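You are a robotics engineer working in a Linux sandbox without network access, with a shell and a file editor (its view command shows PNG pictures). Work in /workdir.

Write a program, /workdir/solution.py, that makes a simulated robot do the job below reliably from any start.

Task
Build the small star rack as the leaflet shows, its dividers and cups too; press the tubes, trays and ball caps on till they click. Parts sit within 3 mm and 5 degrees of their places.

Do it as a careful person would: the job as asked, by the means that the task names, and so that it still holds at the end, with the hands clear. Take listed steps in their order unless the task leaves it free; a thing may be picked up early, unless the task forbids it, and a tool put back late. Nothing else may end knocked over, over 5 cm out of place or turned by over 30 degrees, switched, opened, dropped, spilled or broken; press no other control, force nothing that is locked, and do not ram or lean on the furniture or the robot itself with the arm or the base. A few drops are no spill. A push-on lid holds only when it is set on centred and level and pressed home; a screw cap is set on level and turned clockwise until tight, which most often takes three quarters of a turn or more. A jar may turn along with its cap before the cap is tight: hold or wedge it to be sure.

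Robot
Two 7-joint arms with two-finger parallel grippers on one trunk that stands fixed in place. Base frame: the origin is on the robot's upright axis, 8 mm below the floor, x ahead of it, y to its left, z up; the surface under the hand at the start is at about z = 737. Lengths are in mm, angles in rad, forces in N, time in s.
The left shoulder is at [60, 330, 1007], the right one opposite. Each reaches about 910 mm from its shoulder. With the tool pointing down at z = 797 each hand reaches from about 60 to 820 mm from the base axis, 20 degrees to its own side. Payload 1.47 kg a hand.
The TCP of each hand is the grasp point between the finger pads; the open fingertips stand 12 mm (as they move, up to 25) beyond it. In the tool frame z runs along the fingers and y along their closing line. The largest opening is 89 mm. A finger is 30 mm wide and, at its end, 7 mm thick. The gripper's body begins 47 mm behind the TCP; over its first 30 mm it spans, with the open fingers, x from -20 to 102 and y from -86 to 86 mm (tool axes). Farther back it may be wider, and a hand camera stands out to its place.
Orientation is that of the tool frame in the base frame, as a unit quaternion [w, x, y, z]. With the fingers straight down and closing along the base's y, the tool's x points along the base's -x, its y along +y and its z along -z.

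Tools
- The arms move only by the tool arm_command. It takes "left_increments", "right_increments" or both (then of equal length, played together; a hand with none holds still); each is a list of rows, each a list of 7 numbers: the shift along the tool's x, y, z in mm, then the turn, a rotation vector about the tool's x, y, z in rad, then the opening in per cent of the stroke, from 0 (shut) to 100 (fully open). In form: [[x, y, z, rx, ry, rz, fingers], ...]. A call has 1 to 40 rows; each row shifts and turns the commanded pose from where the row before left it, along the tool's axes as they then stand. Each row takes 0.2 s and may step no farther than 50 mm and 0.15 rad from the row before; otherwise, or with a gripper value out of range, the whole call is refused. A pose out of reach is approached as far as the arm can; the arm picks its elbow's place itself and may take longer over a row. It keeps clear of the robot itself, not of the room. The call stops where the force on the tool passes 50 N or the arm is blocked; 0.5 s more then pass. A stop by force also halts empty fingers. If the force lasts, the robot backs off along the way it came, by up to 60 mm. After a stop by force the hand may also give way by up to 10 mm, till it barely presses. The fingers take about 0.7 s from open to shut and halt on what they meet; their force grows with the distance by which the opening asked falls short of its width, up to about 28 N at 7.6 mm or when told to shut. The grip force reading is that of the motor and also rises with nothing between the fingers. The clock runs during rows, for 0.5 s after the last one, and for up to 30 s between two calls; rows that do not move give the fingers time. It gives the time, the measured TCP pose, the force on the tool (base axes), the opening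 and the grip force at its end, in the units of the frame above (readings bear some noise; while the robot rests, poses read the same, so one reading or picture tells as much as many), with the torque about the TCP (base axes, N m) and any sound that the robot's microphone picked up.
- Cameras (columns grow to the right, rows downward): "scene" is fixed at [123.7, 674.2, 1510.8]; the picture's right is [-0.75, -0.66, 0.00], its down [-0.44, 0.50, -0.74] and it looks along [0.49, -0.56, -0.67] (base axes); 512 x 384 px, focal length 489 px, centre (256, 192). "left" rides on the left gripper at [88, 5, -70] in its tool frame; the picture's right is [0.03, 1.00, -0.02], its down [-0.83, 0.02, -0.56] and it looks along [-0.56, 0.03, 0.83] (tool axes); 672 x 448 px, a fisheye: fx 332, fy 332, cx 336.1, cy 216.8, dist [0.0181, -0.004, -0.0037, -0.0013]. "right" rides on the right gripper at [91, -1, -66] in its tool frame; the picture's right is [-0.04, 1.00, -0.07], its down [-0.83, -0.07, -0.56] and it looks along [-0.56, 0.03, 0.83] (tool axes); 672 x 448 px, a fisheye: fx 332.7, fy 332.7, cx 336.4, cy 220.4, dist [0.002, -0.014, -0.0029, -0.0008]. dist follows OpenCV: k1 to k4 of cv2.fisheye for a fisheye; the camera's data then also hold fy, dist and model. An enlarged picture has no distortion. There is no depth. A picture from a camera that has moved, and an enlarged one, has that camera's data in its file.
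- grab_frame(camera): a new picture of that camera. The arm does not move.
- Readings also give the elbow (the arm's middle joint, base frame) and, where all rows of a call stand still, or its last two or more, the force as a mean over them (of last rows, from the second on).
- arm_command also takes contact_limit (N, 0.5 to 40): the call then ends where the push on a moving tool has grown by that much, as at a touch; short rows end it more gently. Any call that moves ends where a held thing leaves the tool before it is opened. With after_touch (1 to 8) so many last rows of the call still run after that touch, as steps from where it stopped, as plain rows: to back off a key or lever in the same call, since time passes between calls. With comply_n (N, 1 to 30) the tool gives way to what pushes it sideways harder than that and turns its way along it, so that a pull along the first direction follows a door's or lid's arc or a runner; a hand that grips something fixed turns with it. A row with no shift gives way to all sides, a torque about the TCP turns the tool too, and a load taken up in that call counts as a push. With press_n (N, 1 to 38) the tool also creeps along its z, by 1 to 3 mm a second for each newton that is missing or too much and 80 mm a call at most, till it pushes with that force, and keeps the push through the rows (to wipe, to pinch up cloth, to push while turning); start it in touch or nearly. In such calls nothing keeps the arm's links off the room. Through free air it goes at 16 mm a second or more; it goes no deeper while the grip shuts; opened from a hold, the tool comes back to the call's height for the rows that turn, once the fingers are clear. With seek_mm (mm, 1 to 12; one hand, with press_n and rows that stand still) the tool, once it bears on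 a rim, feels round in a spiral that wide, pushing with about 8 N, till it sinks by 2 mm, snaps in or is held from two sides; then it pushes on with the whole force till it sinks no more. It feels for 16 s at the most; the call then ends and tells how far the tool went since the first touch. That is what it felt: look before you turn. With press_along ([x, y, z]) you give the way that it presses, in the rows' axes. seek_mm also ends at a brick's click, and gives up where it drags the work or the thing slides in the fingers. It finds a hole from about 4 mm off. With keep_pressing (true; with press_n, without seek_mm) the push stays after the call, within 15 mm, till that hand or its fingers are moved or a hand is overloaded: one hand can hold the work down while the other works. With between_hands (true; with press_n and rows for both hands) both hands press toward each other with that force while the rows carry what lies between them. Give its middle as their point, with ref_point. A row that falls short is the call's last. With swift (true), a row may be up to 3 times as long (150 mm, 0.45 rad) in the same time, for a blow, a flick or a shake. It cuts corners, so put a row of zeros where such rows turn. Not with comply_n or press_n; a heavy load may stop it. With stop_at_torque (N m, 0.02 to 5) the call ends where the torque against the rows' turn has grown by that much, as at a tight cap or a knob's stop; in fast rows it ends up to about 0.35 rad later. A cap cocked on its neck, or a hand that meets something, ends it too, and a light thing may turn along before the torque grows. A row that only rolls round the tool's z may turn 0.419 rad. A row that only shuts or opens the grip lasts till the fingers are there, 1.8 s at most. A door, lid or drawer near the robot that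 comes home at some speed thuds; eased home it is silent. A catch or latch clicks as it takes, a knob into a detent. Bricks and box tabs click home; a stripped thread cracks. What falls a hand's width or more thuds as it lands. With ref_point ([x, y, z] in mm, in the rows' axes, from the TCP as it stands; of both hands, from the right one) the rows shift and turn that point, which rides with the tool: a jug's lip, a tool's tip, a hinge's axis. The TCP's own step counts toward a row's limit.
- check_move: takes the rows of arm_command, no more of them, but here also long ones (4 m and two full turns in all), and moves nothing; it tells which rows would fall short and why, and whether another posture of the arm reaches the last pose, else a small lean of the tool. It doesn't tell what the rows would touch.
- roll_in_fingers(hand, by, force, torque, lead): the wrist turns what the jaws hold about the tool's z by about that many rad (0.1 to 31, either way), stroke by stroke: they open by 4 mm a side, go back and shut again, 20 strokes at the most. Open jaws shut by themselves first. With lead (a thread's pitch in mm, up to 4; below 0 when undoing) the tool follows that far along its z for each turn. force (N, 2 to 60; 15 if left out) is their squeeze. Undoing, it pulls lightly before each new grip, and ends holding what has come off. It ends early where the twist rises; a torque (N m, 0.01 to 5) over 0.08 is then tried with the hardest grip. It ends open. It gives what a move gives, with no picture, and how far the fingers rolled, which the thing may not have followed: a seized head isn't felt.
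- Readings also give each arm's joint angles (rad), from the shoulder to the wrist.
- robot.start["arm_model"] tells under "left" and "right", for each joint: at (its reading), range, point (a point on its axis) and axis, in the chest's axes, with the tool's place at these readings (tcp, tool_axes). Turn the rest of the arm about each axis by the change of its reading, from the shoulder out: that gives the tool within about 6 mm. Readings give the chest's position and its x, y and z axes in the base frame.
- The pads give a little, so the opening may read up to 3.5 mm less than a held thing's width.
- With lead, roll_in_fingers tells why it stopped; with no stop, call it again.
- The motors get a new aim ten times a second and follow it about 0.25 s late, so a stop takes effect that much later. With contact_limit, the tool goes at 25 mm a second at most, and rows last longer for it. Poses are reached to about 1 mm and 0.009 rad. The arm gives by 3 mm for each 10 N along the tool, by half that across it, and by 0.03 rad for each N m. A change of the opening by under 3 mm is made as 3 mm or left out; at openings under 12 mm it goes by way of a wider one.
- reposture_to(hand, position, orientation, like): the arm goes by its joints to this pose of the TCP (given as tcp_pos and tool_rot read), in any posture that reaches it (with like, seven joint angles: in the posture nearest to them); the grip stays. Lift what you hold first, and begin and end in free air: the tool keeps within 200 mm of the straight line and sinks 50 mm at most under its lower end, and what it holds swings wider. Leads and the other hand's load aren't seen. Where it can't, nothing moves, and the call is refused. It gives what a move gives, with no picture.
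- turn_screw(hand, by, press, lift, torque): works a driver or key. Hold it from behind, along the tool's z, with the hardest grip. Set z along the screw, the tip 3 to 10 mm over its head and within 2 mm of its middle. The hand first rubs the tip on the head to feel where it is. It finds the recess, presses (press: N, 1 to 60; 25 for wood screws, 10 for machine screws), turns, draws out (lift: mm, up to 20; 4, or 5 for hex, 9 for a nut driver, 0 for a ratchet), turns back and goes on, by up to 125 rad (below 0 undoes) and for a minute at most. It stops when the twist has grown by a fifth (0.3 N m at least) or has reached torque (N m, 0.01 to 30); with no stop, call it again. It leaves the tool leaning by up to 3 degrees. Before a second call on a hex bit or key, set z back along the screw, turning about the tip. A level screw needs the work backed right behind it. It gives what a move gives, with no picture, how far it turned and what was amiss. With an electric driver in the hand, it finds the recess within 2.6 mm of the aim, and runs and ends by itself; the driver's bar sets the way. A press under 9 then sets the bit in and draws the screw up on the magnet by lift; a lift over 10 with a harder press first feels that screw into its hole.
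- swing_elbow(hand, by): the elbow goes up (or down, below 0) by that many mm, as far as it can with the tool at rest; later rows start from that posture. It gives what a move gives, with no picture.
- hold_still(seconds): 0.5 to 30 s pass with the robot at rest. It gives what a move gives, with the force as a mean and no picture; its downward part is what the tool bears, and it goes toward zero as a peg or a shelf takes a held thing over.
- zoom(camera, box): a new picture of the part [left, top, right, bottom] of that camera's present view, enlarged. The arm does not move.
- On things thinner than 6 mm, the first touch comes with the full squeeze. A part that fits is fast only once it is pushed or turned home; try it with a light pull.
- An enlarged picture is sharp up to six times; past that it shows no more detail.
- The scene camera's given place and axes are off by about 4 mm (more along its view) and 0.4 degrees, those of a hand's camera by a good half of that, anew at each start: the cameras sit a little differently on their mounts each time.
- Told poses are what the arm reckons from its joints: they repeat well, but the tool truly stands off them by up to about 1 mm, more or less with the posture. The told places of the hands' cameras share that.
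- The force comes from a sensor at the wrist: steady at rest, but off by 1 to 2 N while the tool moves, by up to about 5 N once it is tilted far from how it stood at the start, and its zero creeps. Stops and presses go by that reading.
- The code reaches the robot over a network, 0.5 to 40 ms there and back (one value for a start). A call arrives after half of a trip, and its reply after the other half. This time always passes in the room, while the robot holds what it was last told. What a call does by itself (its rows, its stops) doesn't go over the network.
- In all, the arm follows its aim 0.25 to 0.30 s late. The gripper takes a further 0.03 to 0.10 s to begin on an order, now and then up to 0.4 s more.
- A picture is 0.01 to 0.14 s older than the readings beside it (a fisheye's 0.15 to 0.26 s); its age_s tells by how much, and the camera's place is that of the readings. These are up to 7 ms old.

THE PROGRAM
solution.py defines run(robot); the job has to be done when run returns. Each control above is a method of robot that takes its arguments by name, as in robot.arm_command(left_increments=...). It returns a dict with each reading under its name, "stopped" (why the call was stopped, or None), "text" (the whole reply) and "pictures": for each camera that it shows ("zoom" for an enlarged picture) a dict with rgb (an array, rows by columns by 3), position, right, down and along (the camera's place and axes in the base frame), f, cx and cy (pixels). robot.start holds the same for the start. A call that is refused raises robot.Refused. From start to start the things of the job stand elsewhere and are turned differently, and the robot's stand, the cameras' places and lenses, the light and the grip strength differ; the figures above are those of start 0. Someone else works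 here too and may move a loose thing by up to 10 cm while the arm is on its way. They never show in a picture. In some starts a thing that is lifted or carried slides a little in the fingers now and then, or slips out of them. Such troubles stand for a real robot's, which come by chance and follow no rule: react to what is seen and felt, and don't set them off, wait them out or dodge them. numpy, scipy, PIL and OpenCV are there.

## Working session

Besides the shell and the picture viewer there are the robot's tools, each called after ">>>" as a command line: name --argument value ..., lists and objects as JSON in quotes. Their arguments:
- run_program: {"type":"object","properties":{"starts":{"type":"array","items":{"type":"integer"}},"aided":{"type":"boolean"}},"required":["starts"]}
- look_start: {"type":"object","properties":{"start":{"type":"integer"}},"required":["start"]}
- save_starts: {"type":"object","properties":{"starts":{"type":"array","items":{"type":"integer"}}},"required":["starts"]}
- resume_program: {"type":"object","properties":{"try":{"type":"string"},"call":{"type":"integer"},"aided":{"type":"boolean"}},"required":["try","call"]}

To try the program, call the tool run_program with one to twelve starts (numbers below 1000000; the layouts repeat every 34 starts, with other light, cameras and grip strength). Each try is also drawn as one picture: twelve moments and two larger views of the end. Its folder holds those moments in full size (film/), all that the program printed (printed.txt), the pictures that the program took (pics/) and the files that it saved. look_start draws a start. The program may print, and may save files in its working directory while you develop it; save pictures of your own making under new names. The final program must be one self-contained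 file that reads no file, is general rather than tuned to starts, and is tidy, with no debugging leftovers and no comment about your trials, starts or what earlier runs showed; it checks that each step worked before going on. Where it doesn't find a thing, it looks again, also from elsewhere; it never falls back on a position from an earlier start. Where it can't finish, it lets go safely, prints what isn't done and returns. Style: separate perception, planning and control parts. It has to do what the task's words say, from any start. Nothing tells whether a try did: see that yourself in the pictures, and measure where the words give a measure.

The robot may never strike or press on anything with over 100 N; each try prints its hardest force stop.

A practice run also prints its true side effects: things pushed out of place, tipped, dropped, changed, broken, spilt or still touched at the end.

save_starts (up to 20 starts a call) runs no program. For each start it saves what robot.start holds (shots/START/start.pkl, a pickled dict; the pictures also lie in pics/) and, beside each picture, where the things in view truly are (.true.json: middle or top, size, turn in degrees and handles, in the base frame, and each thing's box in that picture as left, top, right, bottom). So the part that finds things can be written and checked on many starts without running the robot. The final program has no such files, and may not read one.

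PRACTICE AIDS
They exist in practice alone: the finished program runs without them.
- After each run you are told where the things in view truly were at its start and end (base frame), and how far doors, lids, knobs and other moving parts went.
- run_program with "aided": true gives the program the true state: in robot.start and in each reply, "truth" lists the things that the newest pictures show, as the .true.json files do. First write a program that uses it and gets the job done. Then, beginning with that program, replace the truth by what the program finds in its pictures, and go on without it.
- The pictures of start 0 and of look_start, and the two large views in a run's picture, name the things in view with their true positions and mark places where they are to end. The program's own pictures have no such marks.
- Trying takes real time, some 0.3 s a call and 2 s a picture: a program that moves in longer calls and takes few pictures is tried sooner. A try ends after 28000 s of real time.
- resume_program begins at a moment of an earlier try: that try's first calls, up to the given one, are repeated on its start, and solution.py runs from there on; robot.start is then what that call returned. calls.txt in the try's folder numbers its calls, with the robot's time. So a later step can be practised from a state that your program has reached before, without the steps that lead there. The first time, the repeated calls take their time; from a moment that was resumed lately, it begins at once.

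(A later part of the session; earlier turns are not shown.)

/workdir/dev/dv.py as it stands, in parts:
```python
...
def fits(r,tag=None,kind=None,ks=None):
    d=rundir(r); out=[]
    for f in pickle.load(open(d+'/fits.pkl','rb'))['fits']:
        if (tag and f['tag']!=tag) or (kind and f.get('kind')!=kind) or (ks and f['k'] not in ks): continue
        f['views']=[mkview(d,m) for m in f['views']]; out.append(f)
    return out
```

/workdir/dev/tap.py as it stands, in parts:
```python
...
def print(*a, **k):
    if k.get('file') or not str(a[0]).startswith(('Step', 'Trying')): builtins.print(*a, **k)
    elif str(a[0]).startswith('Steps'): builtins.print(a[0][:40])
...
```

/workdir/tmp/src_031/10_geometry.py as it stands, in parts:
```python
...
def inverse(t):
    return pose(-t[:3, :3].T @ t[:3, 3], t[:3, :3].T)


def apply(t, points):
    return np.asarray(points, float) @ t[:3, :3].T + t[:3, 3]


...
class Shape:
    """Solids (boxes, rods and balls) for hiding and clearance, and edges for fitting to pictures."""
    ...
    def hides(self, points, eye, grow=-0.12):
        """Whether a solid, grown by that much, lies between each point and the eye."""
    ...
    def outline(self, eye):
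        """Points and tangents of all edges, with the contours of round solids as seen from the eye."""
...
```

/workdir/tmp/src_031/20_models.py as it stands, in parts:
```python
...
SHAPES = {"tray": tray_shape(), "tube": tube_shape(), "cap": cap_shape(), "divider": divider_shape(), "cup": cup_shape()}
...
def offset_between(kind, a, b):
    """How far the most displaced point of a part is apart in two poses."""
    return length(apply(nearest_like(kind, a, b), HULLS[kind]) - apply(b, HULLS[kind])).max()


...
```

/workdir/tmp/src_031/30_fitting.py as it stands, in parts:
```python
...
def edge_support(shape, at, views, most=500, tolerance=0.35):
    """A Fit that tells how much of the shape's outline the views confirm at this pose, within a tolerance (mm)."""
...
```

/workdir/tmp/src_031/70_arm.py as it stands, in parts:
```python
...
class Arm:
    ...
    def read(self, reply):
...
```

```bash
cd /workdir && W=150 ./lg 32 19 0 500 | head -100; H=270 python dev/fv.py 2>&1 | tail -1; head -20 dev/fv.py | cut -c1-160
```

```text
 184.3 #1 hold_still
 185.3 #2 hold_still
 185.3 #2 == STEP 2 purple divider cpu 0
 187.9 #6 refit purple divider f1 False s0.63 [509.6 -67.2 740.4] tilt 37 moved [0 0 0.] r[0 0 0.]
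 187.9 #6 STUDY
 210.2 #17 tumbled f2 purple [521.2 -69.9 750.1] purple divider [522 -68 755.] t41 s0.67
 210.2 #17 RECOVER the purple divider does not lie as it seemed to
 210.2 #17 == STEP 2 purple divider cpu 5
 216.3 #21 refit purple divider f3 True s0.93 [509.4 -66.8 740.8] tilt 41 moved [0.1 0.3 0.3] r[-0.1 -0.3 0.3]
 216.3 #21 pick? purple divider [522 -68 755.] None
 216.3 #21 pick? purple divider [522 -68 755.] None
 216.3 #21 RELAY purple divider
 216.3 #21 pick? purple divider [522 -68 755.] None
 216.3 #21 MAKE_ROOM purple divider
 216.3 #21 SHOVE_RACK
 225.6 #24 feel r 4.0 left 0.0 off [0 0.3 1.1] r[0.1 -0.2 -0.1] F [0 0 0.3]
 230.3 #25 feel r 12.0 left 0.0 off [0.9 -0.4 2.3] r[0.1 -0.2 -0.2] F [-0.3 0 0.1]
 240.3 #31 rack f4 True s0.74 moved [1.6 -1 -0.2] r[-0.2 0 -0.1] tilt 0.22
 243.0 #35 refit purple divider f5 False s0.32 [509.4 -66.8 740.8] tilt 41 moved [0 0 0.] r[0 0 0.]
 243.0 #35 STUDY
 263.9 #46 tumbled f6 purple [526.6 -68.3 750.1] purple divider [528 -69 742.] t89 s0.81
 263.9 #46 RECOVER the purple divider does not lie as it seemed to
 263.9 #46 == STEP 2 purple divider cpu 13
 269.6 #50 refit purple divider f7 True s0.89 [508.9 -67.5 741.6] tilt 90 moved [-0.1 -0.2 -0.1] r[0.1 -0.1 0.1]
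 269.6 #50 pick? purple divider [528 -69 742.] None
 269.6 #50 pick? purple divider [528 -69 742.] right grasp 0 w30 lean 0 slant 0.00 cost 3.4
 272.5 #54 refit purple divider f8 True s0.88 [508.5 -67.6 741.8] tilt 90 moved [-0.4 -0.1 0.1] r[0 0 0.1]
 272.5 #54 pick? purple divider [527 -69 742.] right grasp 0 w30 lean 0 slant 0.00 cost 3.4
 278.8 #56 feel r 5.0 left 0.0 off [0.2 0.2 -0.3] r[-0.2 0 0.3] F [-0.2 0.3 0.]
 279.9 #57 feel r 3.0 left 4.2 off [0.3 0.2 4.2] r[-0.2 0 0.3] F [-0.1 0.3 0.4]
 282.4 #59 RECOVER the purple divider is not in the right hand
 285.0 #60 == STEP 2 purple divider cpu 15
 288.8 #63 find f9 purple divider [530 -69 743.] t90 missing {}
 292.3 #67 refit purple divider f10 True s0.94 [511.1 -65 742.2] tilt 90 moved [-0.6 0.5 -0.5] r[0 0.1 -0.1]
 292.3 #67 pick? purple divider [530 -68 742.] None
 292.3 #67 pick? purple divider [530 -68 742.] right grasp 1 w30 lean 15 slant 0.00 cost 4.5
 297.9 #70 FORGOT purple divider [472.5 -45 758.9] f11
 297.9 #71 refit purple divider f12 True s0.88 [511.4 -65.4 742.2] tilt 90 moved [0.4 -0.4 0.] r[-0.3 0 0.]
 297.9 #71 find f13 purple divider [472 -44 741.] t89 missing {}
 297.9 #71 pick? purple divider [530 -69 742.] right grasp 0 w30 lean 0 slant 0.00 cost 3.7
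 303.1 #75 refit purple divider f14 True s0.92 [510.6 -65.6 742.3] tilt 90 moved [-0.9 -0.2 0.1] r[-0.2 0.1 -0.]
 303.1 #75 pick? purple divider [529 -69 742.] right grasp 0 w30 lean 0 slant 0.00 cost 3.7
 310.2 #77 feel r 5.0 left 0.0 off [0.1 0.4 -0.6] r[0 0.2 0.1] F [-0.1 0.4 0.3]
 311.3 #78 feel r 3.0 left 4.3 off [0.2 0.3 4.3] r[0 0.2 0.1] F [-0.3 0.3 0.5]
 313.9 #80 feel r 5 left 0.0 off [-0.3 0.2 -0.2] r[0 0.2 0.1] F [-0.1 0.3 0.]
 314.9 #81 STOP stopped in row 4 (right hand): the held thing left the tool; the commanded pose is now the measured one
 314.9 #81 RECOVER the purple divider is not in the right hand
 316.7 #82 == STEP 2 purple divider cpu 23
 319.3 #85 find f15 purple divider [525 -68 742.] t90 missing {}
 322.7 #89 refit purple divider f16 True s0.90 [490.4 -46.4 741.7] tilt 90 moved [-0.1 0.1 0.6] r[-0.1 0.1 -0.1]
 322.7 #89 pick? purple divider [472 -44 742.] None
 322.7 #89 pick? purple divider [472 -44 742.] right grasp 0 w30 lean 0 slant -0.00 cost 4.5
 326.7 #93 refit purple divider f17 True s0.89 [490.5 -46.1 741.7] tilt 90 moved [0.1 0.3 0.] r[-0.1 0.1 0.1]
 326.7 #93 pick? purple divider [472 -44 742.] right grasp 0 w30 lean 0 slant 0.00 cost 4.5
 333.7 #95 feel r 5.0 left 0.0 off [0.3 0.3 -0.7] r[-0.2 0 0.1] F [-0.3 0.4 0.2]
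 334.8 #96 feel r 3.0 left 4.0 off [0.5 0.4 4.] r[-0.2 0 0.1] F [-0.4 0.2 0.3]
 337.1 #98 feel r 5 left 0.0 off [0 -0.3 -0.2] r[-0.2 0 0.1] F [0 0.5 0.]
 339.5 #100 held divider f18 s0.88 n254 moved [0.5 -0.2 0.8] r[0.6 0.5 0.2]
 339.5 #100 HAND_OVER
 359.3 #107 held divider f19 s0.87 n263 moved [0.5 -0.2 0.6] r[-0.7 -4 -0.5]
 363.1 #109 feel l 4.0 left 0.0 off [-0.9 0.5 -0.] r[0.1 0.1 -0.] F [0.1 0 0.]
 376.0 #114 SEAT
 380.9 #117 rack f20 True s0.85 moved [-2.2 -1.1 0.7] r[0.2 0.2 -0.4] tilt 0.06
 380.9 #118 register True s0.64 [1.6 -0.9 0.8]
 380.9 #118 held divider f21 s0.92 n135 moved [0.8 0 0.8] r[0.1 0.5 0.1]
 383.8 #121 settle 3 [0 -0.2 2.] r[-0.1 0 -0.2]
 389.8 #122 feel l 4.0 left 0.0 off [0.9 -0.2 0.5] r[0 0.1 -0.3] F [0.7 0 2.8]
 392.7 #124 FINISH
 392.7 #125 rack f22 True s0.83 moved [0 0.1 1.4] r[0 0 -0.] tilt 0.04
 392.7 #126 register True s0.61 [1.6 -0.8 2.1]
 392.7 #126 seated purple divider f23 s0.95 n370 off [0.2 -0.5 3.6] r[0.9 -0.6 -0.1]
 392.7 #126 STUDY
 415.6 #139 tumbled f24 purple [691.1 -63.1 776.8] None
 415.6 #139 RECOVER the purple divider did not stay in its place
 415.6 #139 == STEP 2 purple divider cpu 37
 423.8 #142 find f25 purple divider [698 -63 759.] t0 missing {}
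 423.8 #142 pick? purple divider [698 -63 759.] right grasp 9 w3 lean 0 slant 0.00 cost 4.3
 427.7 #146 refit purple divider f26 False s0.55 [698.5 -62.9 740.3] tilt 0 moved [0 0 0.] r[0 0 0.]
ValueError: max() iterable argument is empty
exec(open('/workdir/dev/dv.py').read())
# usage: fv.py RUN:START k... ; overlays of logged fits
ims=[]; r=None
for a in sys.argv[1:]:
    if ':' in a: r=a; continue
    raw=a.endswith('r'); last=a.rstrip('r').endswith('z'); k=int(a.rstrip('rz'))
    for f in fits(r,ks=[k]):
        for v in f['views'][-1:] if last else f['views']:
            items=[(SHAPES[f['kind']],f['at'])] if 'kind' in f else [(SHAPES[p[1]],p[2]) for p in f['parts']+f['new']]
            im=overlay(v,[] if raw else items,1,most=900)
            H=int(os.environ.get("H",448)); im=cv2.resize(im,None,fx=H/im.shape[0],fy=H/im.shape[0],interpolation=cv2.INTER_AREA)
            cv2.putText(im,'%s f%d %s'%(r,k,f['tag']),(5,15),0,.5,(255,255,255)); ims.append(im)
save('a.png',ims,min(len(ims),1400//max(i.shape[1] for i in ims)))
```

```bash
cd /workdir && H=300 python dev/fv.py 32:19 8 14 15 23 24
```

```text
(no output)
```

View /workdir/tmp/a.png

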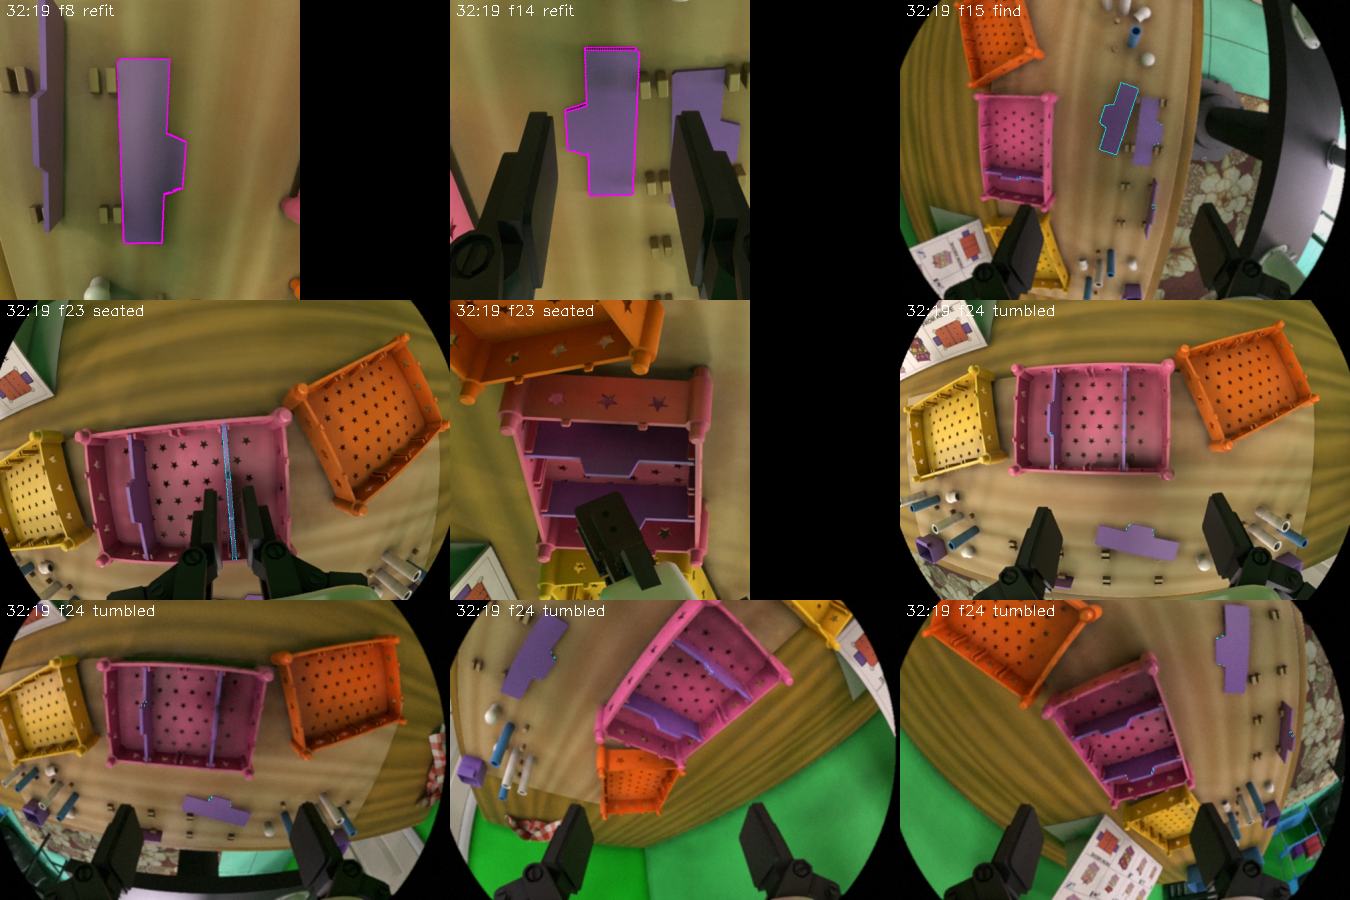

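```bash
cd /workdir && cat src/30_fitting.py && cat dev/dv.py | cut -c1-220
```

```text
# ======================================================================================
# PERCEPTION: pictures, and the fitting of a shape's edges to them
# ======================================================================================

class View:
    """One picture with its camera. The hand that took it, and other blockers, are shapes in the base frame."""

    def __init__(self, picture, correction=None):
        self.rgb = np.asarray(picture["rgb"])
        axes = np.stack([picture["right"], picture["down"], picture["along"]], 1)
        self.told = pose(picture["position"], Rotation.from_matrix(axes).as_matrix())
        self.camera = self.told if correction is None else self.told @ correction
        self.focal = np.array([picture["f"], picture.get("fy", picture["f"])], float)
        self.centre = np.array([picture["cx"], picture["cy"]], float) - 0.5
        self.lens = np.array(picture["dist"], float) if picture.get("model") == "fisheye" else None
        self.size = np.array(self.rgb.shape[1::-1])
        self.tool, self.hand, self.blockers = None, Shape(), Shape()
        self.tones = cv2.GaussianBlur(np.sqrt(self.rgb.astype(np.float32) + 8), (0, 0), 0.7)
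        self._field = self._open = None

    @property
    def eye(self):
        return self.camera[:3, 3]

    def _stretch(self, angle):
        square = angle * angle
        return 1 + square * (self.lens[0] + square * (self.lens[1] + square * (self.lens[2] + square * self.lens[3])))

    def project(self, points):
        local = (points - self.eye) @ self.camera[:3, :3]
        if self.lens is None:
            return local[..., :2] / np.maximum(local[..., 2:], 1e-3) * self.focal + self.centre
        radius = np.maximum(length(local[..., :2]), 1e-9)
        angle = np.arctan2(radius, local[..., 2])
        scale = angle * self._stretch(np.minimum(angle, 1.2)) / radius
        return local[..., :2] * scale[..., None] * self.focal + self.centre

    def rays(self, pixels):
        flat = (np.asarray(pixels, float) - self.centre) / self.focal
        depth = np.ones(flat.shape[:-1])
        if self.lens is not None:
            angle = radius = np.maximum(length(flat), 1e-9)
            for _ in range(4):
                angle = radius / self._stretch(angle)
            depth = radius / np.tan(angle)
        return unit(np.concatenate([flat, depth[..., None]], -1)) @ self.camera[:3, :3].T

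    def holds(self, pixels, margin=2):
        inside = ((pixels >= margin) & (pixels <= self.size - 1 - margin)).all(-1)
        if self.lens is not None:
            inside &= length((pixels - self.centre) / self.focal) < 1.0
        return inside

    def mask(self, parts):
        """Makes the hand and these parts the blockers."""
        self.blockers = Shape().add_solids(self.hand, pose())
        for part in parts:
            self.blockers.add_solids(part.shape, part.at)
        return self

    def open_pixels(self):
        """1 where the picture shows the room and not the hand, else 0."""
        if self._open is None:
            pixels = grid(np.arange(2, self.size[1], 4), np.arange(2, self.size[0], 4))[:, ::-1]
            free = self.holds(pixels) & ~self.hand.hides(self.eye + 200 * self.rays(pixels), self.eye, 1.5)
            free = cv2.erode(free.reshape(-1, (self.size[0] + 1) // 4).astype(np.float32), np.ones((3, 3)))
            self._open = cv2.resize(free, tuple(self.size))
        return self._open

    def scale(self, point):
        """Pixels per mm at a point."""
        return float(self.focal[0] / max(length(point - self.eye), 1.0))

    def slopes(self, points):
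        """How the pixel of each point moves with the point: points by 2 by 3."""
        return np.stack([self.project(points + 0.05 * a) - self.project(points - 0.05 * a) for a in (X, Y, Z)], -1) * 10

    def field(self):
        """Edge direction at each pixel as a complex number of twice the angle, saturating at length 1."""
        if self._field is None:
            across, down = (cv2.Sobel(self.tones, cv2.CV_32F, 1 - k, k, scale=0.125) for k in (0, 1))
            xx, yy, xy = (across * across).sum(-1), (down * down).sum(-1), (across * down).sum(-1)
            self._field = np.stack([xx - yy, 2 * xy], -1) / (xx + yy + 0.25 ** 2)[..., None]
        return self._field


def sample(image, pixels, mode=cv2.INTER_LINEAR):
    """Image values at an array of pixels of any shape."""
    flat = np.ascontiguousarray(pixels, np.float32).reshape(-1, 2)
    padded = np.zeros((len(flat) // 1024 + 1, 1024, 2), np.float32)
    padded.reshape(-1, 2)[:len(flat)] = flat
    values = cv2.remap(image, padded, None, mode, borderMode=cv2.BORDER_REPLICATE)
    return values.reshape(-1, *image.shape[2:])[:len(flat)].reshape(pixels.shape[:-1] + image.shape[2:])


def visible_edges(shape, at, view, most):
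    """Up to so many edge points of a shape that a view shows, with their tangents, in the shape's frame."""
    eye = apply(inverse(at), view.eye)
    points, tangents = shape.outline(eye)
    facing = length(np.cross(unit(points - eye), tangents)) > 0.3
    chosen = np.flatnonzero(view.holds(view.project(apply(at, points)), 5) & facing)
    chosen = np.random.default_rng(0).permutation(chosen)[:2 * most]
    chosen = chosen[~shape.hides(points[chosen], eye)]
    chosen = chosen[~view.blockers.hides(apply(at, points[chosen]), view.eye, 1.0)][:most]
    return points[chosen], tangents[chosen]


def edge_geometry(view, points, tangents):
    """Pixels of edge points, their normals in the picture, and the points' slopes."""
    slopes = view.slopes(points)
    along = unit((slopes @ tangents[..., None])[..., 0])
    return view.project(points), along[:, ::-1] * (1, -1), slopes


def find_edges(view, pixels, normals, reach):
    """Offset along each normal to the likeliest edge within reach (px), and how clear that edge is (0 to 1)."""
    offsets = np.arange(-math.ceil(2 * reach) - 2, math.ceil(2 * reach) + 3) * 0.5
    line = pixels[:, None] + offsets[:, None] * normals[:, None]
    aside = (normals[:, ::-1] * (1, -1))[:, None]
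    profile = sum(sample(view.tones, line + k * aside, cv2.INTER_CUBIC) for k in (-1, 0, 1)) / 3
    strength = length(profile[:, 2:] - profile[:, :-2])
    before, middle, after = strength[:, :-2], strength[:, 1:-1], strength[:, 2:]
    offsets = offsets[2:-2]
    merit = np.sqrt(middle) * np.exp(-(offsets / reach) ** 2) * ((middle >= before) & (middle > after))
    rows, best = np.arange(len(pixels)), merit.argmax(1)
    before, middle, after = before[rows, best], middle[rows, best], after[rows, best]
    fine = 0.25 * (before - after) / np.minimum(before - 2 * middle + after, -1e-6)
    clear = middle ** 2 / (middle ** 2 + 0.25 ** 2) * (merit[rows, best] > 0)
    return offsets[best] + np.clip(fine, -0.25, 0.25), clear


class Freedom:
    """The ways a pose may be wrong: shifts along and turns about the axes of a frame, with their likely sizes."""

    def __init__(self, frame, shifts, turns):
        self.frame = frame
        self.sizes = np.maximum(np.r_[shifts, np.multiply(turns, DEG)], 1e-6)

    def motion(self, change):
        return self.frame @ pose(change[:3], turn(change[3:])) @ inverse(self.frame)

    def slopes(self, points):
        """How points move with each of the six changes: points by 3 by 6."""
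        axes = self.frame[:3, :3]
        turns = np.stack([np.cross(axis, points - self.frame[:3, 3]) for axis in axes.T], -1)
        return np.concatenate([np.broadcast_to(axes, turns.shape), turns], -1)


class Fit:
    """A fitted pose; support is the share of the visible edge points that lie on an edge of the pictures."""

    def __init__(self, at, support=0.0, count=0):
        self.at, self.support, self.count = at, support, count


def search_pose(shape, at, views, frame, shifts, turns, step=1.0):
    """The best of a grid of poses around a guess; shifts (mm) and turns (degrees) give the grid's reach."""
    freedom = Freedom(frame, shifts, turns)
    seen = [(view, *visible_edges(shape, at, view, 300)) for view in views]
    seen = [(view, apply(at, points), tangents @ at[:3, :3].T) for view, points, tangents in seen if len(points) > 5]
    if not seen:
        return at
    levers = np.sqrt(np.mean(np.sum(freedom.slopes(np.vstack([s[1] for s in seen])) ** 2, 1), 0))
    reaches = np.r_[shifts, np.multiply(turns, DEG)]
    changes = grid(*[steps(reach, step / max(lever, 1e-3)) for reach, lever in zip(reaches, levers)])
    score = np.zeros(len(changes))
    for view, points, tangents in seen:
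        pixels, normals, slopes = edge_geometry(view, points, tangents)
        moves = (slopes @ freedom.slopes(points)).reshape(-1, 6).astype(np.float32)
        field = cv2.GaussianBlur(view.field(), (0, 0), max(0.5, 0.45 * step * view.scale(points.mean(0))))
        wanted = np.stack([normals[:, 0] ** 2 - normals[:, 1] ** 2, 2 * normals[:, 0] * normals[:, 1]], -1).astype(np.float32)
        for first in range(0, len(changes), 4000):
            batch = changes[first:first + 4000].astype(np.float32)
            moved = (batch @ moves.T).reshape(len(batch), -1, 2) + pixels.astype(np.float32)
            score[first:first + 4000] += sample(field, moved).reshape(len(batch), -1) @ wanted.ravel()
    score *= 1 - 0.03 * np.sum((changes / freedom.sizes) ** 2, 1)
    return freedom.motion(changes[score.argmax()]) @ at


def edge_terms(view, points, tangents, reach):
    """For edge points in the base frame: offsets (px) to the picture's edges, their weights, and their slopes."""
    pixels, normals, slopes = edge_geometry(view, points, tangents)
    reach = max(1.5, reach * view.scale(points.mean(0)))
    offsets, clear = find_edges(view, pixels, normals, reach)
    return offsets, clear / (1 + (offsets / (0.4 * reach)) ** 2), (normals[:, None] @ slopes)[:, 0]


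def edge_support(shape, at, views, most=500, tolerance=0.35):
    """A Fit that tells how much of the shape's outline the views confirm at this pose, within a tolerance (mm)."""
    votes = []
    for view in views:
        points, tangents = visible_edges(shape, at, view, most)
        if len(points):
            points = apply(at, points)
            pixels, normals, _ = edge_geometry(view, points, tangents @ at[:3, :3].T)
            reach = max(1.0, tolerance * view.scale(points.mean(0)))
            offsets, clear = find_edges(view, pixels, normals, 1.5 * reach)
            votes += list(clear * (np.abs(offsets) < reach))
    return Fit(at, float(np.mean(votes)) if votes else 0.0, len(votes))


def refine_pose(shape, at, views, freedom, prior=None, reaches=(1.5, 1.0, 0.6, 0.4), most=700):
    """Fits a shape's edges to the views, from a pose that is right to about the first reach (mm)."""
    prior = at if prior is None else prior
    offset = inverse(freedom.frame) @ at @ inverse(prior) @ freedom.frame
    change = np.r_[offset[:3, 3], turn_of(offset)]
    for reach in reaches:
        seen = [(view, *visible_edges(shape, at, view, most)) for view in views]
        for _ in range(2):
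            normal = np.diag(freedom.sizes ** -2.0)
            pull = -normal @ change
            for view, points, tangents in seen:
                if len(points) > 3:
                    points = apply(at, points)
                    offsets, weights, slopes = edge_terms(view, points, tangents @ at[:3, :3].T, reach)
                    rows = (slopes[:, None] @ freedom.slopes(points))[:, 0]
                    normal = normal + rows.T @ (rows * weights[:, None])
                    pull = pull + rows.T @ (weights * offsets)
            change = change + np.linalg.solve(normal, pull)
            at = freedom.motion(change) @ prior
    return edge_support(shape, at, views)


def register(view, shape, at):
    """Shifts a view's camera so that its picture agrees with a shape at a known pose, and tells whether it does."""
    frame = pose(at[:3, 3], view.camera[:3, :3])
    guess = search_pose(shape, at, [view], frame, (8, 8, 0), (0, 0, 0), 0.7)
    fit = refine_pose(shape, guess, [view], Freedom(frame, (4, 4, 0.5), (0, 0, 0)), at, (1.0, 0.6))
    view.camera = shifted(view.camera, at[:3, 3] - fit.at[:3, 3])
    return fit.support > 0.42 and fit.count > 50


def calibrate_mount(view, mount, opening):
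    """The true pose of a hand's camera in the tool frame, from where its picture shows the fingers."""
    view.camera, fingers = mount, finger_shape(opening)
    found = search_pose(fingers, np.eye(4), [view], mount, (5, 5, 11), (0, 0, 0), 0.6)
    fit = refine_pose(fingers, found, [view], Freedom(mount, [2, 2, 4], [0.15] * 3), np.eye(4), (0.8, 0.6, 0.4))
    return inverse(fit.at) @ mount if fit.support > 0.5 else mount


"""dev helper: loads src parts into one namespace"""
import glob,pickle,json,sys,time,os
for _f in sorted(glob.glob('/workdir/src/*.py')): exec(compile(open(_f).read(),_f,'exec'))
np.set_printoptions(precision=2,suppress=True,linewidth=170)
def load(*runs):
    return {r[:3]+p['name']:p for r in runs for p in pickle.load(open(f'/workdir/runs/{r}/shots.pkl','rb'))}
def save(f,ims,cols=None):
    cols=cols or len(ims); h=max(i.shape[0] for i in ims); w=max(i.shape[1] for i in ims)
    M=np.zeros((h*((len(ims)+cols-1)//cols),w*cols,3),np.uint8)
    for k,i in enumerate(ims): M[k//cols*h:k//cols*h+i.shape[0],k%cols*w:k%cols*w+i.shape[1]]=i if i.ndim==3 else i[...,None]
    cv2.imwrite(f if f[0]=='/' else '/workdir/tmp/'+f,M[...,::-1])
def overlay(view,items,s=1,crop=None,most=1500):
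    im=cv2.resize(view.rgb,None,fx=s,fy=s,interpolation=cv2.INTER_CUBIC); allp=[]
    for k,(sh,at) in enumerate(items):
        p,t=visible_edges(sh,at,view,most)
        if len(p)==0: continue
        u=(view.project(apply(at,p))+0.5)*s-0.5; allp.append(u)
        for q in np.round(u).astype(int): cv2.circle(im,(int(q[0]),int(q[1])),int(im.shape[0]>500)*2,(255,0,255) if im.shape[0]>500 else (0,255,255),-1)
    if crop and allp:
        u=np.vstack(allp); lo=np.maximum(u.min(0)-crop,0).astype(int); hi=(u.max(0)+crop).astype(int); im=im[lo[1]:hi[1],lo[0]:hi[0]]
    return im
def fitdims(make,P,free,obs,iters=8,reaches=None,percam=(0.3,0.03),handeye=True,posesig=None,verbose=True):
    """obs: list of dict(at=pose, views=[View]); fits the dims, the poses, a common hand-eye change and small per-view changes"""
    P=dict(P); reaches=reaches or [2,1.5,1,1,0.7,0.5,0.4,0.4,0.3,0.3]
    views=[v for o in obs for v in o['views']]; nv=len(views); nd=len(free); no=len(obs); n=nd+6*no+6+6*nv
    HE=np.zeros(6); PV=np.zeros((nv,6)); base=[v.camera.copy() for v in views]; P0=dict(P)
    for reach in reaches:
        N=np.zeros((n,n)); g=np.zeros(n); res=[]; j=0
        for io,o in enumerate(obs):
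            at=o['at']; mk=o.get('make',make); sh=mk(P); alt=[mk({**P,k:P[k]+1e-4}) for k in free]
            for v in o['views']:
                eye=apply(inverse(at),v.eye); p,t=sh.outline(eye)
                ok=v.holds(v.project(apply(at,p)),6)&(length(np.cross(unit(p-eye),t))>0.3); idx=np.flatnonzero(ok); idx=idx[~sh.hides(p[idx],eye)]; idx=idx[~v.blockers.hides(apply(at,p[idx]),v.eye,1.0)]
                if len(idx)>5:
                    W=apply(at,p[idx]); off,w,sl=edge_terms(v,W,t[idx]@at[:3,:3].T,reach)
                    J=np.zeros((len(idx),n))
                    for k,a in enumerate(alt):
                        q=a.outline(eye)[0]
                        if len(q)==len(p): J[:,k]=(sl*((q[idx]-p[idx])@at[:3,:3].T)).sum(1)*1e4
                    J[:,nd+6*io:nd+6*io+6]=(sl[:,None]@Freedom(at,[1]*3,[1]*3).slopes(W))[:,0]
                    c=-(sl[:,None]@Freedom(v.camera,[1]*3,[1]*3).slopes(W))[:,0]
                    J[:,nd+6*no:nd+6*no+6]=c; J[:,nd+6*no+6+6*j:nd+6*no+12+6*j]=c
                    w=w*0.2; N+=J.T@(J*w[:,None]); g+=J.T@(w*off); res.append(np.sqrt((w*off**2).sum()/w.sum()))
                j+=1
        sig=np.r_[[3]*nd,np.tile(posesig if posesig is not None else [5,5,5,.05,.05,.1],no),([2]*3+[.005]*3) if handeye else [1e-4]*3+[1e-6]*3,np.tile([percam[0]]*3+[percam[1]*DEG]*3,nv)]
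        cur=np.r_[[P[k]-P0[k] for k in free],np.zeros(6*no),HE,PV.ravel()]
        N+=np.diag(sig**-2.); g-=cur/sig**2; d=np.linalg.solve(N,g)
        for k,name in enumerate(free): P[name]+=d[k]
        for io,o in enumerate(obs): e=d[nd+6*io:nd+6*io+6]; o['at']=o['at']@pose(e[:3],turn(e[3:]))
        HE+=d[nd+6*no:nd+6*no+6]; PV+=d[nd+6*no+6:].reshape(-1,6)
        for v,b,e in zip(views,base,PV): v.camera=b@pose(HE[:3]+e[:3],turn(HE[3:]+e[3:]))
    sd=np.sqrt(np.diag(np.linalg.inv(N)))
    if verbose:
        print('rms',np.round(res,2)); print(' '.join('%s=%.2f(%.2f)'%(k,P[k],s) for k,s in zip(free,sd)))
        print('handeye',HE[:3],HE[3:]/DEG,'perview rms',np.sqrt((PV[:,:3]**2).mean(0)),np.sqrt((PV[:,3:]**2).mean(0))/DEG)
        for o in obs: print('pose',o['at'][:3,3],turn_of(o['at'])/DEG)
    return P,pose(HE[:3],turn(HE[3:])),PV
def survey(run):
    d=pickle.load(open(f'/workdir/runs/{run}/survey.pkl','rb')); views=[]
    for o in d['views']:
        v=View(o['picture'],inverse(o['told'])@o['mount']); v.tool=v.told@inverse(o['told']); v.hand=Shape().add(hand_shape(o['opening'],o['mount']),v.tool); v.mask([]); v.side=o['side']; views.append(v)
    return views,d
def rundir(r):
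    g=glob.glob('/workdir/runs/%03d_start%s'%(int(r.split(':')[0]),r.split(':')[1])); return g[0]
def mkview(d,m):
    rgb=cv2.imread('%s/v%04d.jpg'%(d,m['n']))[...,::-1].copy(); T=m['told']
    pic=dict(rgb=rgb,right=T[:3,0],down=T[:3,1],along=T[:3,2],position=T[:3,3],f=m['focal'][0],fy=m['focal'][1],cx=m['centre'][0]+.5,cy=m['centre'][1]+.5)
    if m['lens'] is not None: pic.update(dist=m['lens'],model='fisheye')
    v=View(pic); v.camera=m['camera']; v.tool=m['tool']; v.hand.add_solids(hand_shape(m['opening'],m['mount']),v.tool); v.blockers.frames,v.blockers.halves,v.blockers.rounds=m['solids']; v.meta=m
    return v
def fits(r,tag=None,kind=None,ks=None):
    d=rundir(r); out=[]
    for f in pickle.load(open(d+'/fits.pkl','rb'))['fits']:
        if (tag and f['tag']!=tag) or (kind and f.get('kind')!=kind) or (ks and f['k'] not in ks): continue
        f['views']=[mkview(d,m) for m in f['views']]; out.append(f)
    return out
```

```bash
cd /workdir && cat > tmp/e.py <<'EOF'
exec(open('/workdir/dev/dv.py').read())
f=fits('32:19',ks=[23])[0]; sh=SHAPES['divider']
for v in f['views']:
    s=edge_support(sh,f['prior'],[v]); print(v.meta['side'],v.eye,s.support,s.count)
    p=apply(f['prior'],sh.outline(apply(inverse(f['prior']),v.eye))[0])[::10]; B=v.blockers
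    for k in range(len(B.frames)):
        b=Shape(); b.frames,b.halves,b.rounds=B.frames[k:k+1],B.halves[k:k+1],B.rounds[k:k+1]; h=b.hides(p,v.eye,1.).mean()
        if h>.25: print('  ',k,h.round(2),np.array(B.frames[k])[:3,3],B.halves[k])
EOF
python tmp/e.py; grep -h "seated purple" runs/031_start*/log.txt runs/025_start*/log.txt | sed -E 's/ +/ /g' | awk '{print $5,$7,$8,$10,$11,$12,$13,$14,$15,$16,$17}' | grep divider | cut -c9- | column -c 160 | head -30
```

```text
left [730.32 -67.02 956.49] 0.9305027723312378 252
   122 0.37 [694.94 -23.26 755.85] [88. 60.  2.]
right [ 564.56 -588.47 1137.61] 0.0 0
   17 1.0 [ 563.18 -598.88 1143.83] [13. 13. 12.]
   141 0.37 [694.94 -23.26 755.85] [88. 60.  2.]bash: column: command not found
```

```bash
cd /workdir && cat src/70_arm.py; cat > tmp/e.py <<'EOF'
exec(open('/workdir/dev/dv.py').read())
for d in sorted(glob.glob('/workdir/runs/031_start*')):
    r='31:'+d.split('start')[1]; o=[]
    for f in fits(r,'seated'):
        e=inverse(f['prior'])@f['at']; o.append('%s%s z%.1f/%.1f'%(f['kind'][0],[edge_support(SHAPES[f['kind']],f['at'],[v]).count for v in f['views'][1:]],e[2,3],offset_between(f['kind'],f['prior'],f['at'])))
    print(r,' '.join(o))
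EOF
python tmp/e.py
```

```text
# ======================================================================================
# CONTROL: one arm with its hand and camera
# ======================================================================================

class Arm:
    """at is the tool's measured pose, aim the commanded one; an arm is busy while it is out of its rest pose."""

    def __init__(self, robot, side):
        self.robot, self.side = robot, side
        self.chain = Chain(robot.start, side)
        self.load, self.busy, self.clicks, self.failures = None, True, 0, []
        self.read(robot.start)
        self.aim, self.asked = self.at, STROKE
        self.lens = View(robot.start["pictures"][side])
        self.told_mount = inverse(self.at) @ self.lens.told
        self.mount = calibrate_mount(self.lens, self.told_mount, self.opening)

    @property
    def rest(self):
        """The pose, well to the side, from which the camera watches the middle of the board."""
        side = np.sign(self.chain.shoulder[1])
        return pose((560, 480 * side, 1115), tool_axes((0, -0.5 * side, -1), -side * math.pi / 2))

    @property
    def wound(self):
        """Whether the upper arm has twisted far from the posture that the planner reckons with."""
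        return abs(self.joints[2]) > 1.5

    def read(self, reply):
        w, x, y, z = reply[self.side + "_tool_rot"]
        self.at = pose(reply[self.side + "_tcp_pos"], Rotation.from_quat([x, y, z, w]).as_matrix())
        self.opening = reply[self.side + "_opening"]
        self.force = np.array(reply[self.side + "_wrist_force"])
        self.joints = np.array(reply[self.side + "_joint angles"])
        self.elbow = np.array(reply[self.side + "_elbow"])
        self.stopped = reply["stopped"]
        self.listen(reply)

    def listen(self, reply):
        heard = str(reply.get("heard", ""))
        self.clicks += heard.count("snap") + heard.count("click")
        return reply

    def failure(self, goal, reason):
        """A Trouble with a goal, which later plans will shun."""
        self.failures.append(goal)
        return Trouble(f"the {self.side} arm {reason}")

    def rows(self, poses):
        moves = [inverse(a) @ b for a, b in zip([self.aim] + poses, poses)]
        return [[float(value) for value in (*move[:3, 3], *turn_of(move), 100 * self.asked / STROKE)] for move in moves]

    def command(self, poses, **options):
        """Plays poses, one to a row, and tells whether all of them were played."""
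        for first in range(0, len(poses), 40):
            batch = poses[first:first + 40]
            self.read(self.robot.arm_command(**{self.side + "_increments": self.rows(batch)}, **options))
            if self.stopped:
                way = unit(batch[-1][:3, 3] - self.aim[:3, 3])
                on_line = shifted(self.aim, way * (way @ (self.at[:3, 3] - self.aim[:3, 3])))
                self.aim = on_line if "row's line" in self.stopped else self.at
                if self.load and "left the tool" in self.stopped:
                    raise Slipped(self)
                return False
            self.aim = batch[-1]
        return True

    def line_to(self, goal, step):
        distance, angle = gap_between(self.aim, goal)
        count = max(math.ceil(max(distance, 300 * angle) / step - 1e-3), 1)
        return [between(self.aim, goal, (k + 1) / count) for k in range(count)]

    def can_follow(self, poses):
        rows = self.rows(poses[::-1 - len(poses) // 41][::-1])
        return "every row is in reach" in self.robot.check_move(**{self.side + "_increments": rows})["text"]

    def follow(self, poses):
        """Plays poses through free air, and makes sure that the hand ends at the last one."""
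        goal = poses[-1]
        for _ in range(3):
            if not self.command(poses + [goal]) and "left the tool" not in self.stopped:
                raise self.failure(goal, "was stopped on its way")
            if gap_between(self.at, self.aim)[0] > 1.5:
                self.command([self.aim] * 2)
            distance, angle = gap_between(self.at, goal)
            if distance < 2.5 and angle < 0.025:
                self.aim = between(self.aim, self.at, 0.35)
                return
            self.aim = self.at
            if distance > 40:
                break
            poses = self.line_to(goal, 8)
        raise self.failure(goal, "fell short")

    def move(self, goal, step=10.0):
        self.follow(self.line_to(goal, step))

    def settle(self, goal):
        """Comes down to just over a goal in small steps, making up for what the arm misses to the side."""
        for height in (6.0, 3.5, 2.0, 1.0, 0.4, 0.0, 0.0):
            self.command(self.line_to(shifted(goal, Z * height), 5))
            self.aim = between(self.aim, self.at, 0.7)
            if height <= 2 and length((self.at - goal)[:2, 3]) < 0.35:
                break

    def feel(self, goal, force, step=5.0):
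        """Goes straight toward a goal till the push grows by a force; tells how many mm are left."""
        self.command(self.line_to(goal, step) + [goal], contact_limit=force)
        return float(length(goal[:3, 3] - self.at[:3, 3])) if self.stopped else 0.0

    def bear_down(self, forces, idle):
        """From a touch, pushes straight down with each force in turn till there is a click, and eases off again.

        The aim makes up for the way that the arm gives, so that the fingers drag nothing aside."""
        touch, clicks = self.at, self.clicks
        for force in forces:
            give = self.chain.give(self.joints, force * Z + idle - self.force)
            give += 0.7 * np.r_[(self.at - touch)[:2, 3], 0, turn_of(self.at @ inverse(touch))]
            aim = pose(self.aim[:3, 3] - give[:3], turn(-give[3:]) @ self.aim[:3, :3])
            if not self.command(self.line_to(aim, 2.5) + [aim]) or self.clicks > clicks or gap_between(self.at, touch)[0] > 14:
                break
        self.command(self.line_to(touch, 6))

    def wipe(self, move, force):
        """From a touch, goes sideways while it pushes down with a force."""
        self.command([self.aim] * 3 + self.line_to(shifted(self.aim, move), 4), press_n=force, press_along=(-self.aim[2, :3]).tolist())
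        self.aim = self.at

    def set_opening(self, width):
        self.asked = width
        self.command([self.aim])

    def unwind(self):
        """Takes the planner's posture again; the hand has to be in free air."""
        x, y, z, w = Rotation.from_matrix(self.at[:3, :3]).as_quat()
        try:
            self.read(self.robot.reposture_to(hand=self.side, position=self.at[:3, 3].tolist(), orientation=[w, x, y, z],
                                              like=self.chain.solve(self.at[None])[0][0].tolist()))
        except self.robot.Refused:
            return
        self.aim = self.at

    def look(self, target=None, radius=60.0):
        """A picture of the hand's camera, enlarged around a target if one is given."""
        picture = None
        if target is not None:
            self.lens.camera = self.at @ self.mount
            middle, half = self.lens.project(target), max(radius * self.lens.scale(target), 40)
            box = np.clip([middle - half, middle + half], 0, self.lens.size)
            if (box[1] - box[0]).min() > half:
                picture = self.listen(self.robot.zoom(camera=self.side, box=[int(value) for value in box.ravel()]))["pictures"]["zoom"]
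        if picture is None:
            picture = self.listen(self.robot.grab_frame(camera=self.side))["pictures"][self.side]
        view = View(picture, inverse(self.told_mount) @ self.mount)
        view.tool = view.told @ inverse(self.told_mount)
        view.hand.add_solids(hand_shape(self.opening, self.mount), view.tool)
        return view.mask([])


class Slipped(Trouble):
    """An arm no longer holds its load."""

    def __init__(self, arm):
        super().__init__(f"the {arm.load.part} is not in the {arm.side} hand")
        self.where = apply(arm.at @ arm.load.held, PROBES[arm.load.part.kind].mean(0))
        arm.load = None


31:1 d[276] z-0.0/0.6 d[278] z0.2/0.5 d[280] z0.1/0.9 d[269] z0.2/0.9 c[176] z-0.7/1.9 c[178] z-0.2/1.3
31:12 d[278] z0.2/0.7 d[280] z-0.1/0.5 d[278] z-0.1/0.5 d[267] z0.2/1.3 c[164] z-1.6/1.8 c[164] z0.1/1.1
31:15 d[0] z2.8/4.0 d[280] z0.1/0.4 d[278] z0.1/0.8 d[0] z3.2/3.4 c[166] z-0.9/2.0 c[168] z-0.4/1.4
31:16 d[282] z-0.0/0.7 d[280] z-0.4/0.8 d[278] z-0.1/0.9 d[269] z0.1/1.0 c[174] z0.3/1.4 c[173] z-0.8/2.4
31:17 d[0] z0.6/1.1 d[0] z0.1/0.8 d[282] z0.1/0.6 d[0] z1.0/1.4 c[168] z-0.7/1.6 c[162] z-1.1/2.1
31:18 d[278] z0.1/0.4 d[278] z0.0/0.4 d[276] z0.1/1.0 d[264] z0.4/0.8 c[166] z-0.1/1.0 c[167] z-0.3/1.2
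31:19 d[278] z0.0/0.5
31:3 d[278] z0.1/0.7 d[283] z0.0/0.6 d[280] z0.1/0.7 d[267] z0.0/0.8 c[168] z-0.3/1.0 c[169] z-0.4/1.9
31:39 d[282] z0.0/0.7 d[278] z-0.1/0.7 d[282] z0.0/0.8
31:7 d[283] z-0.0/0.7 d[278] z0.0/0.3
```

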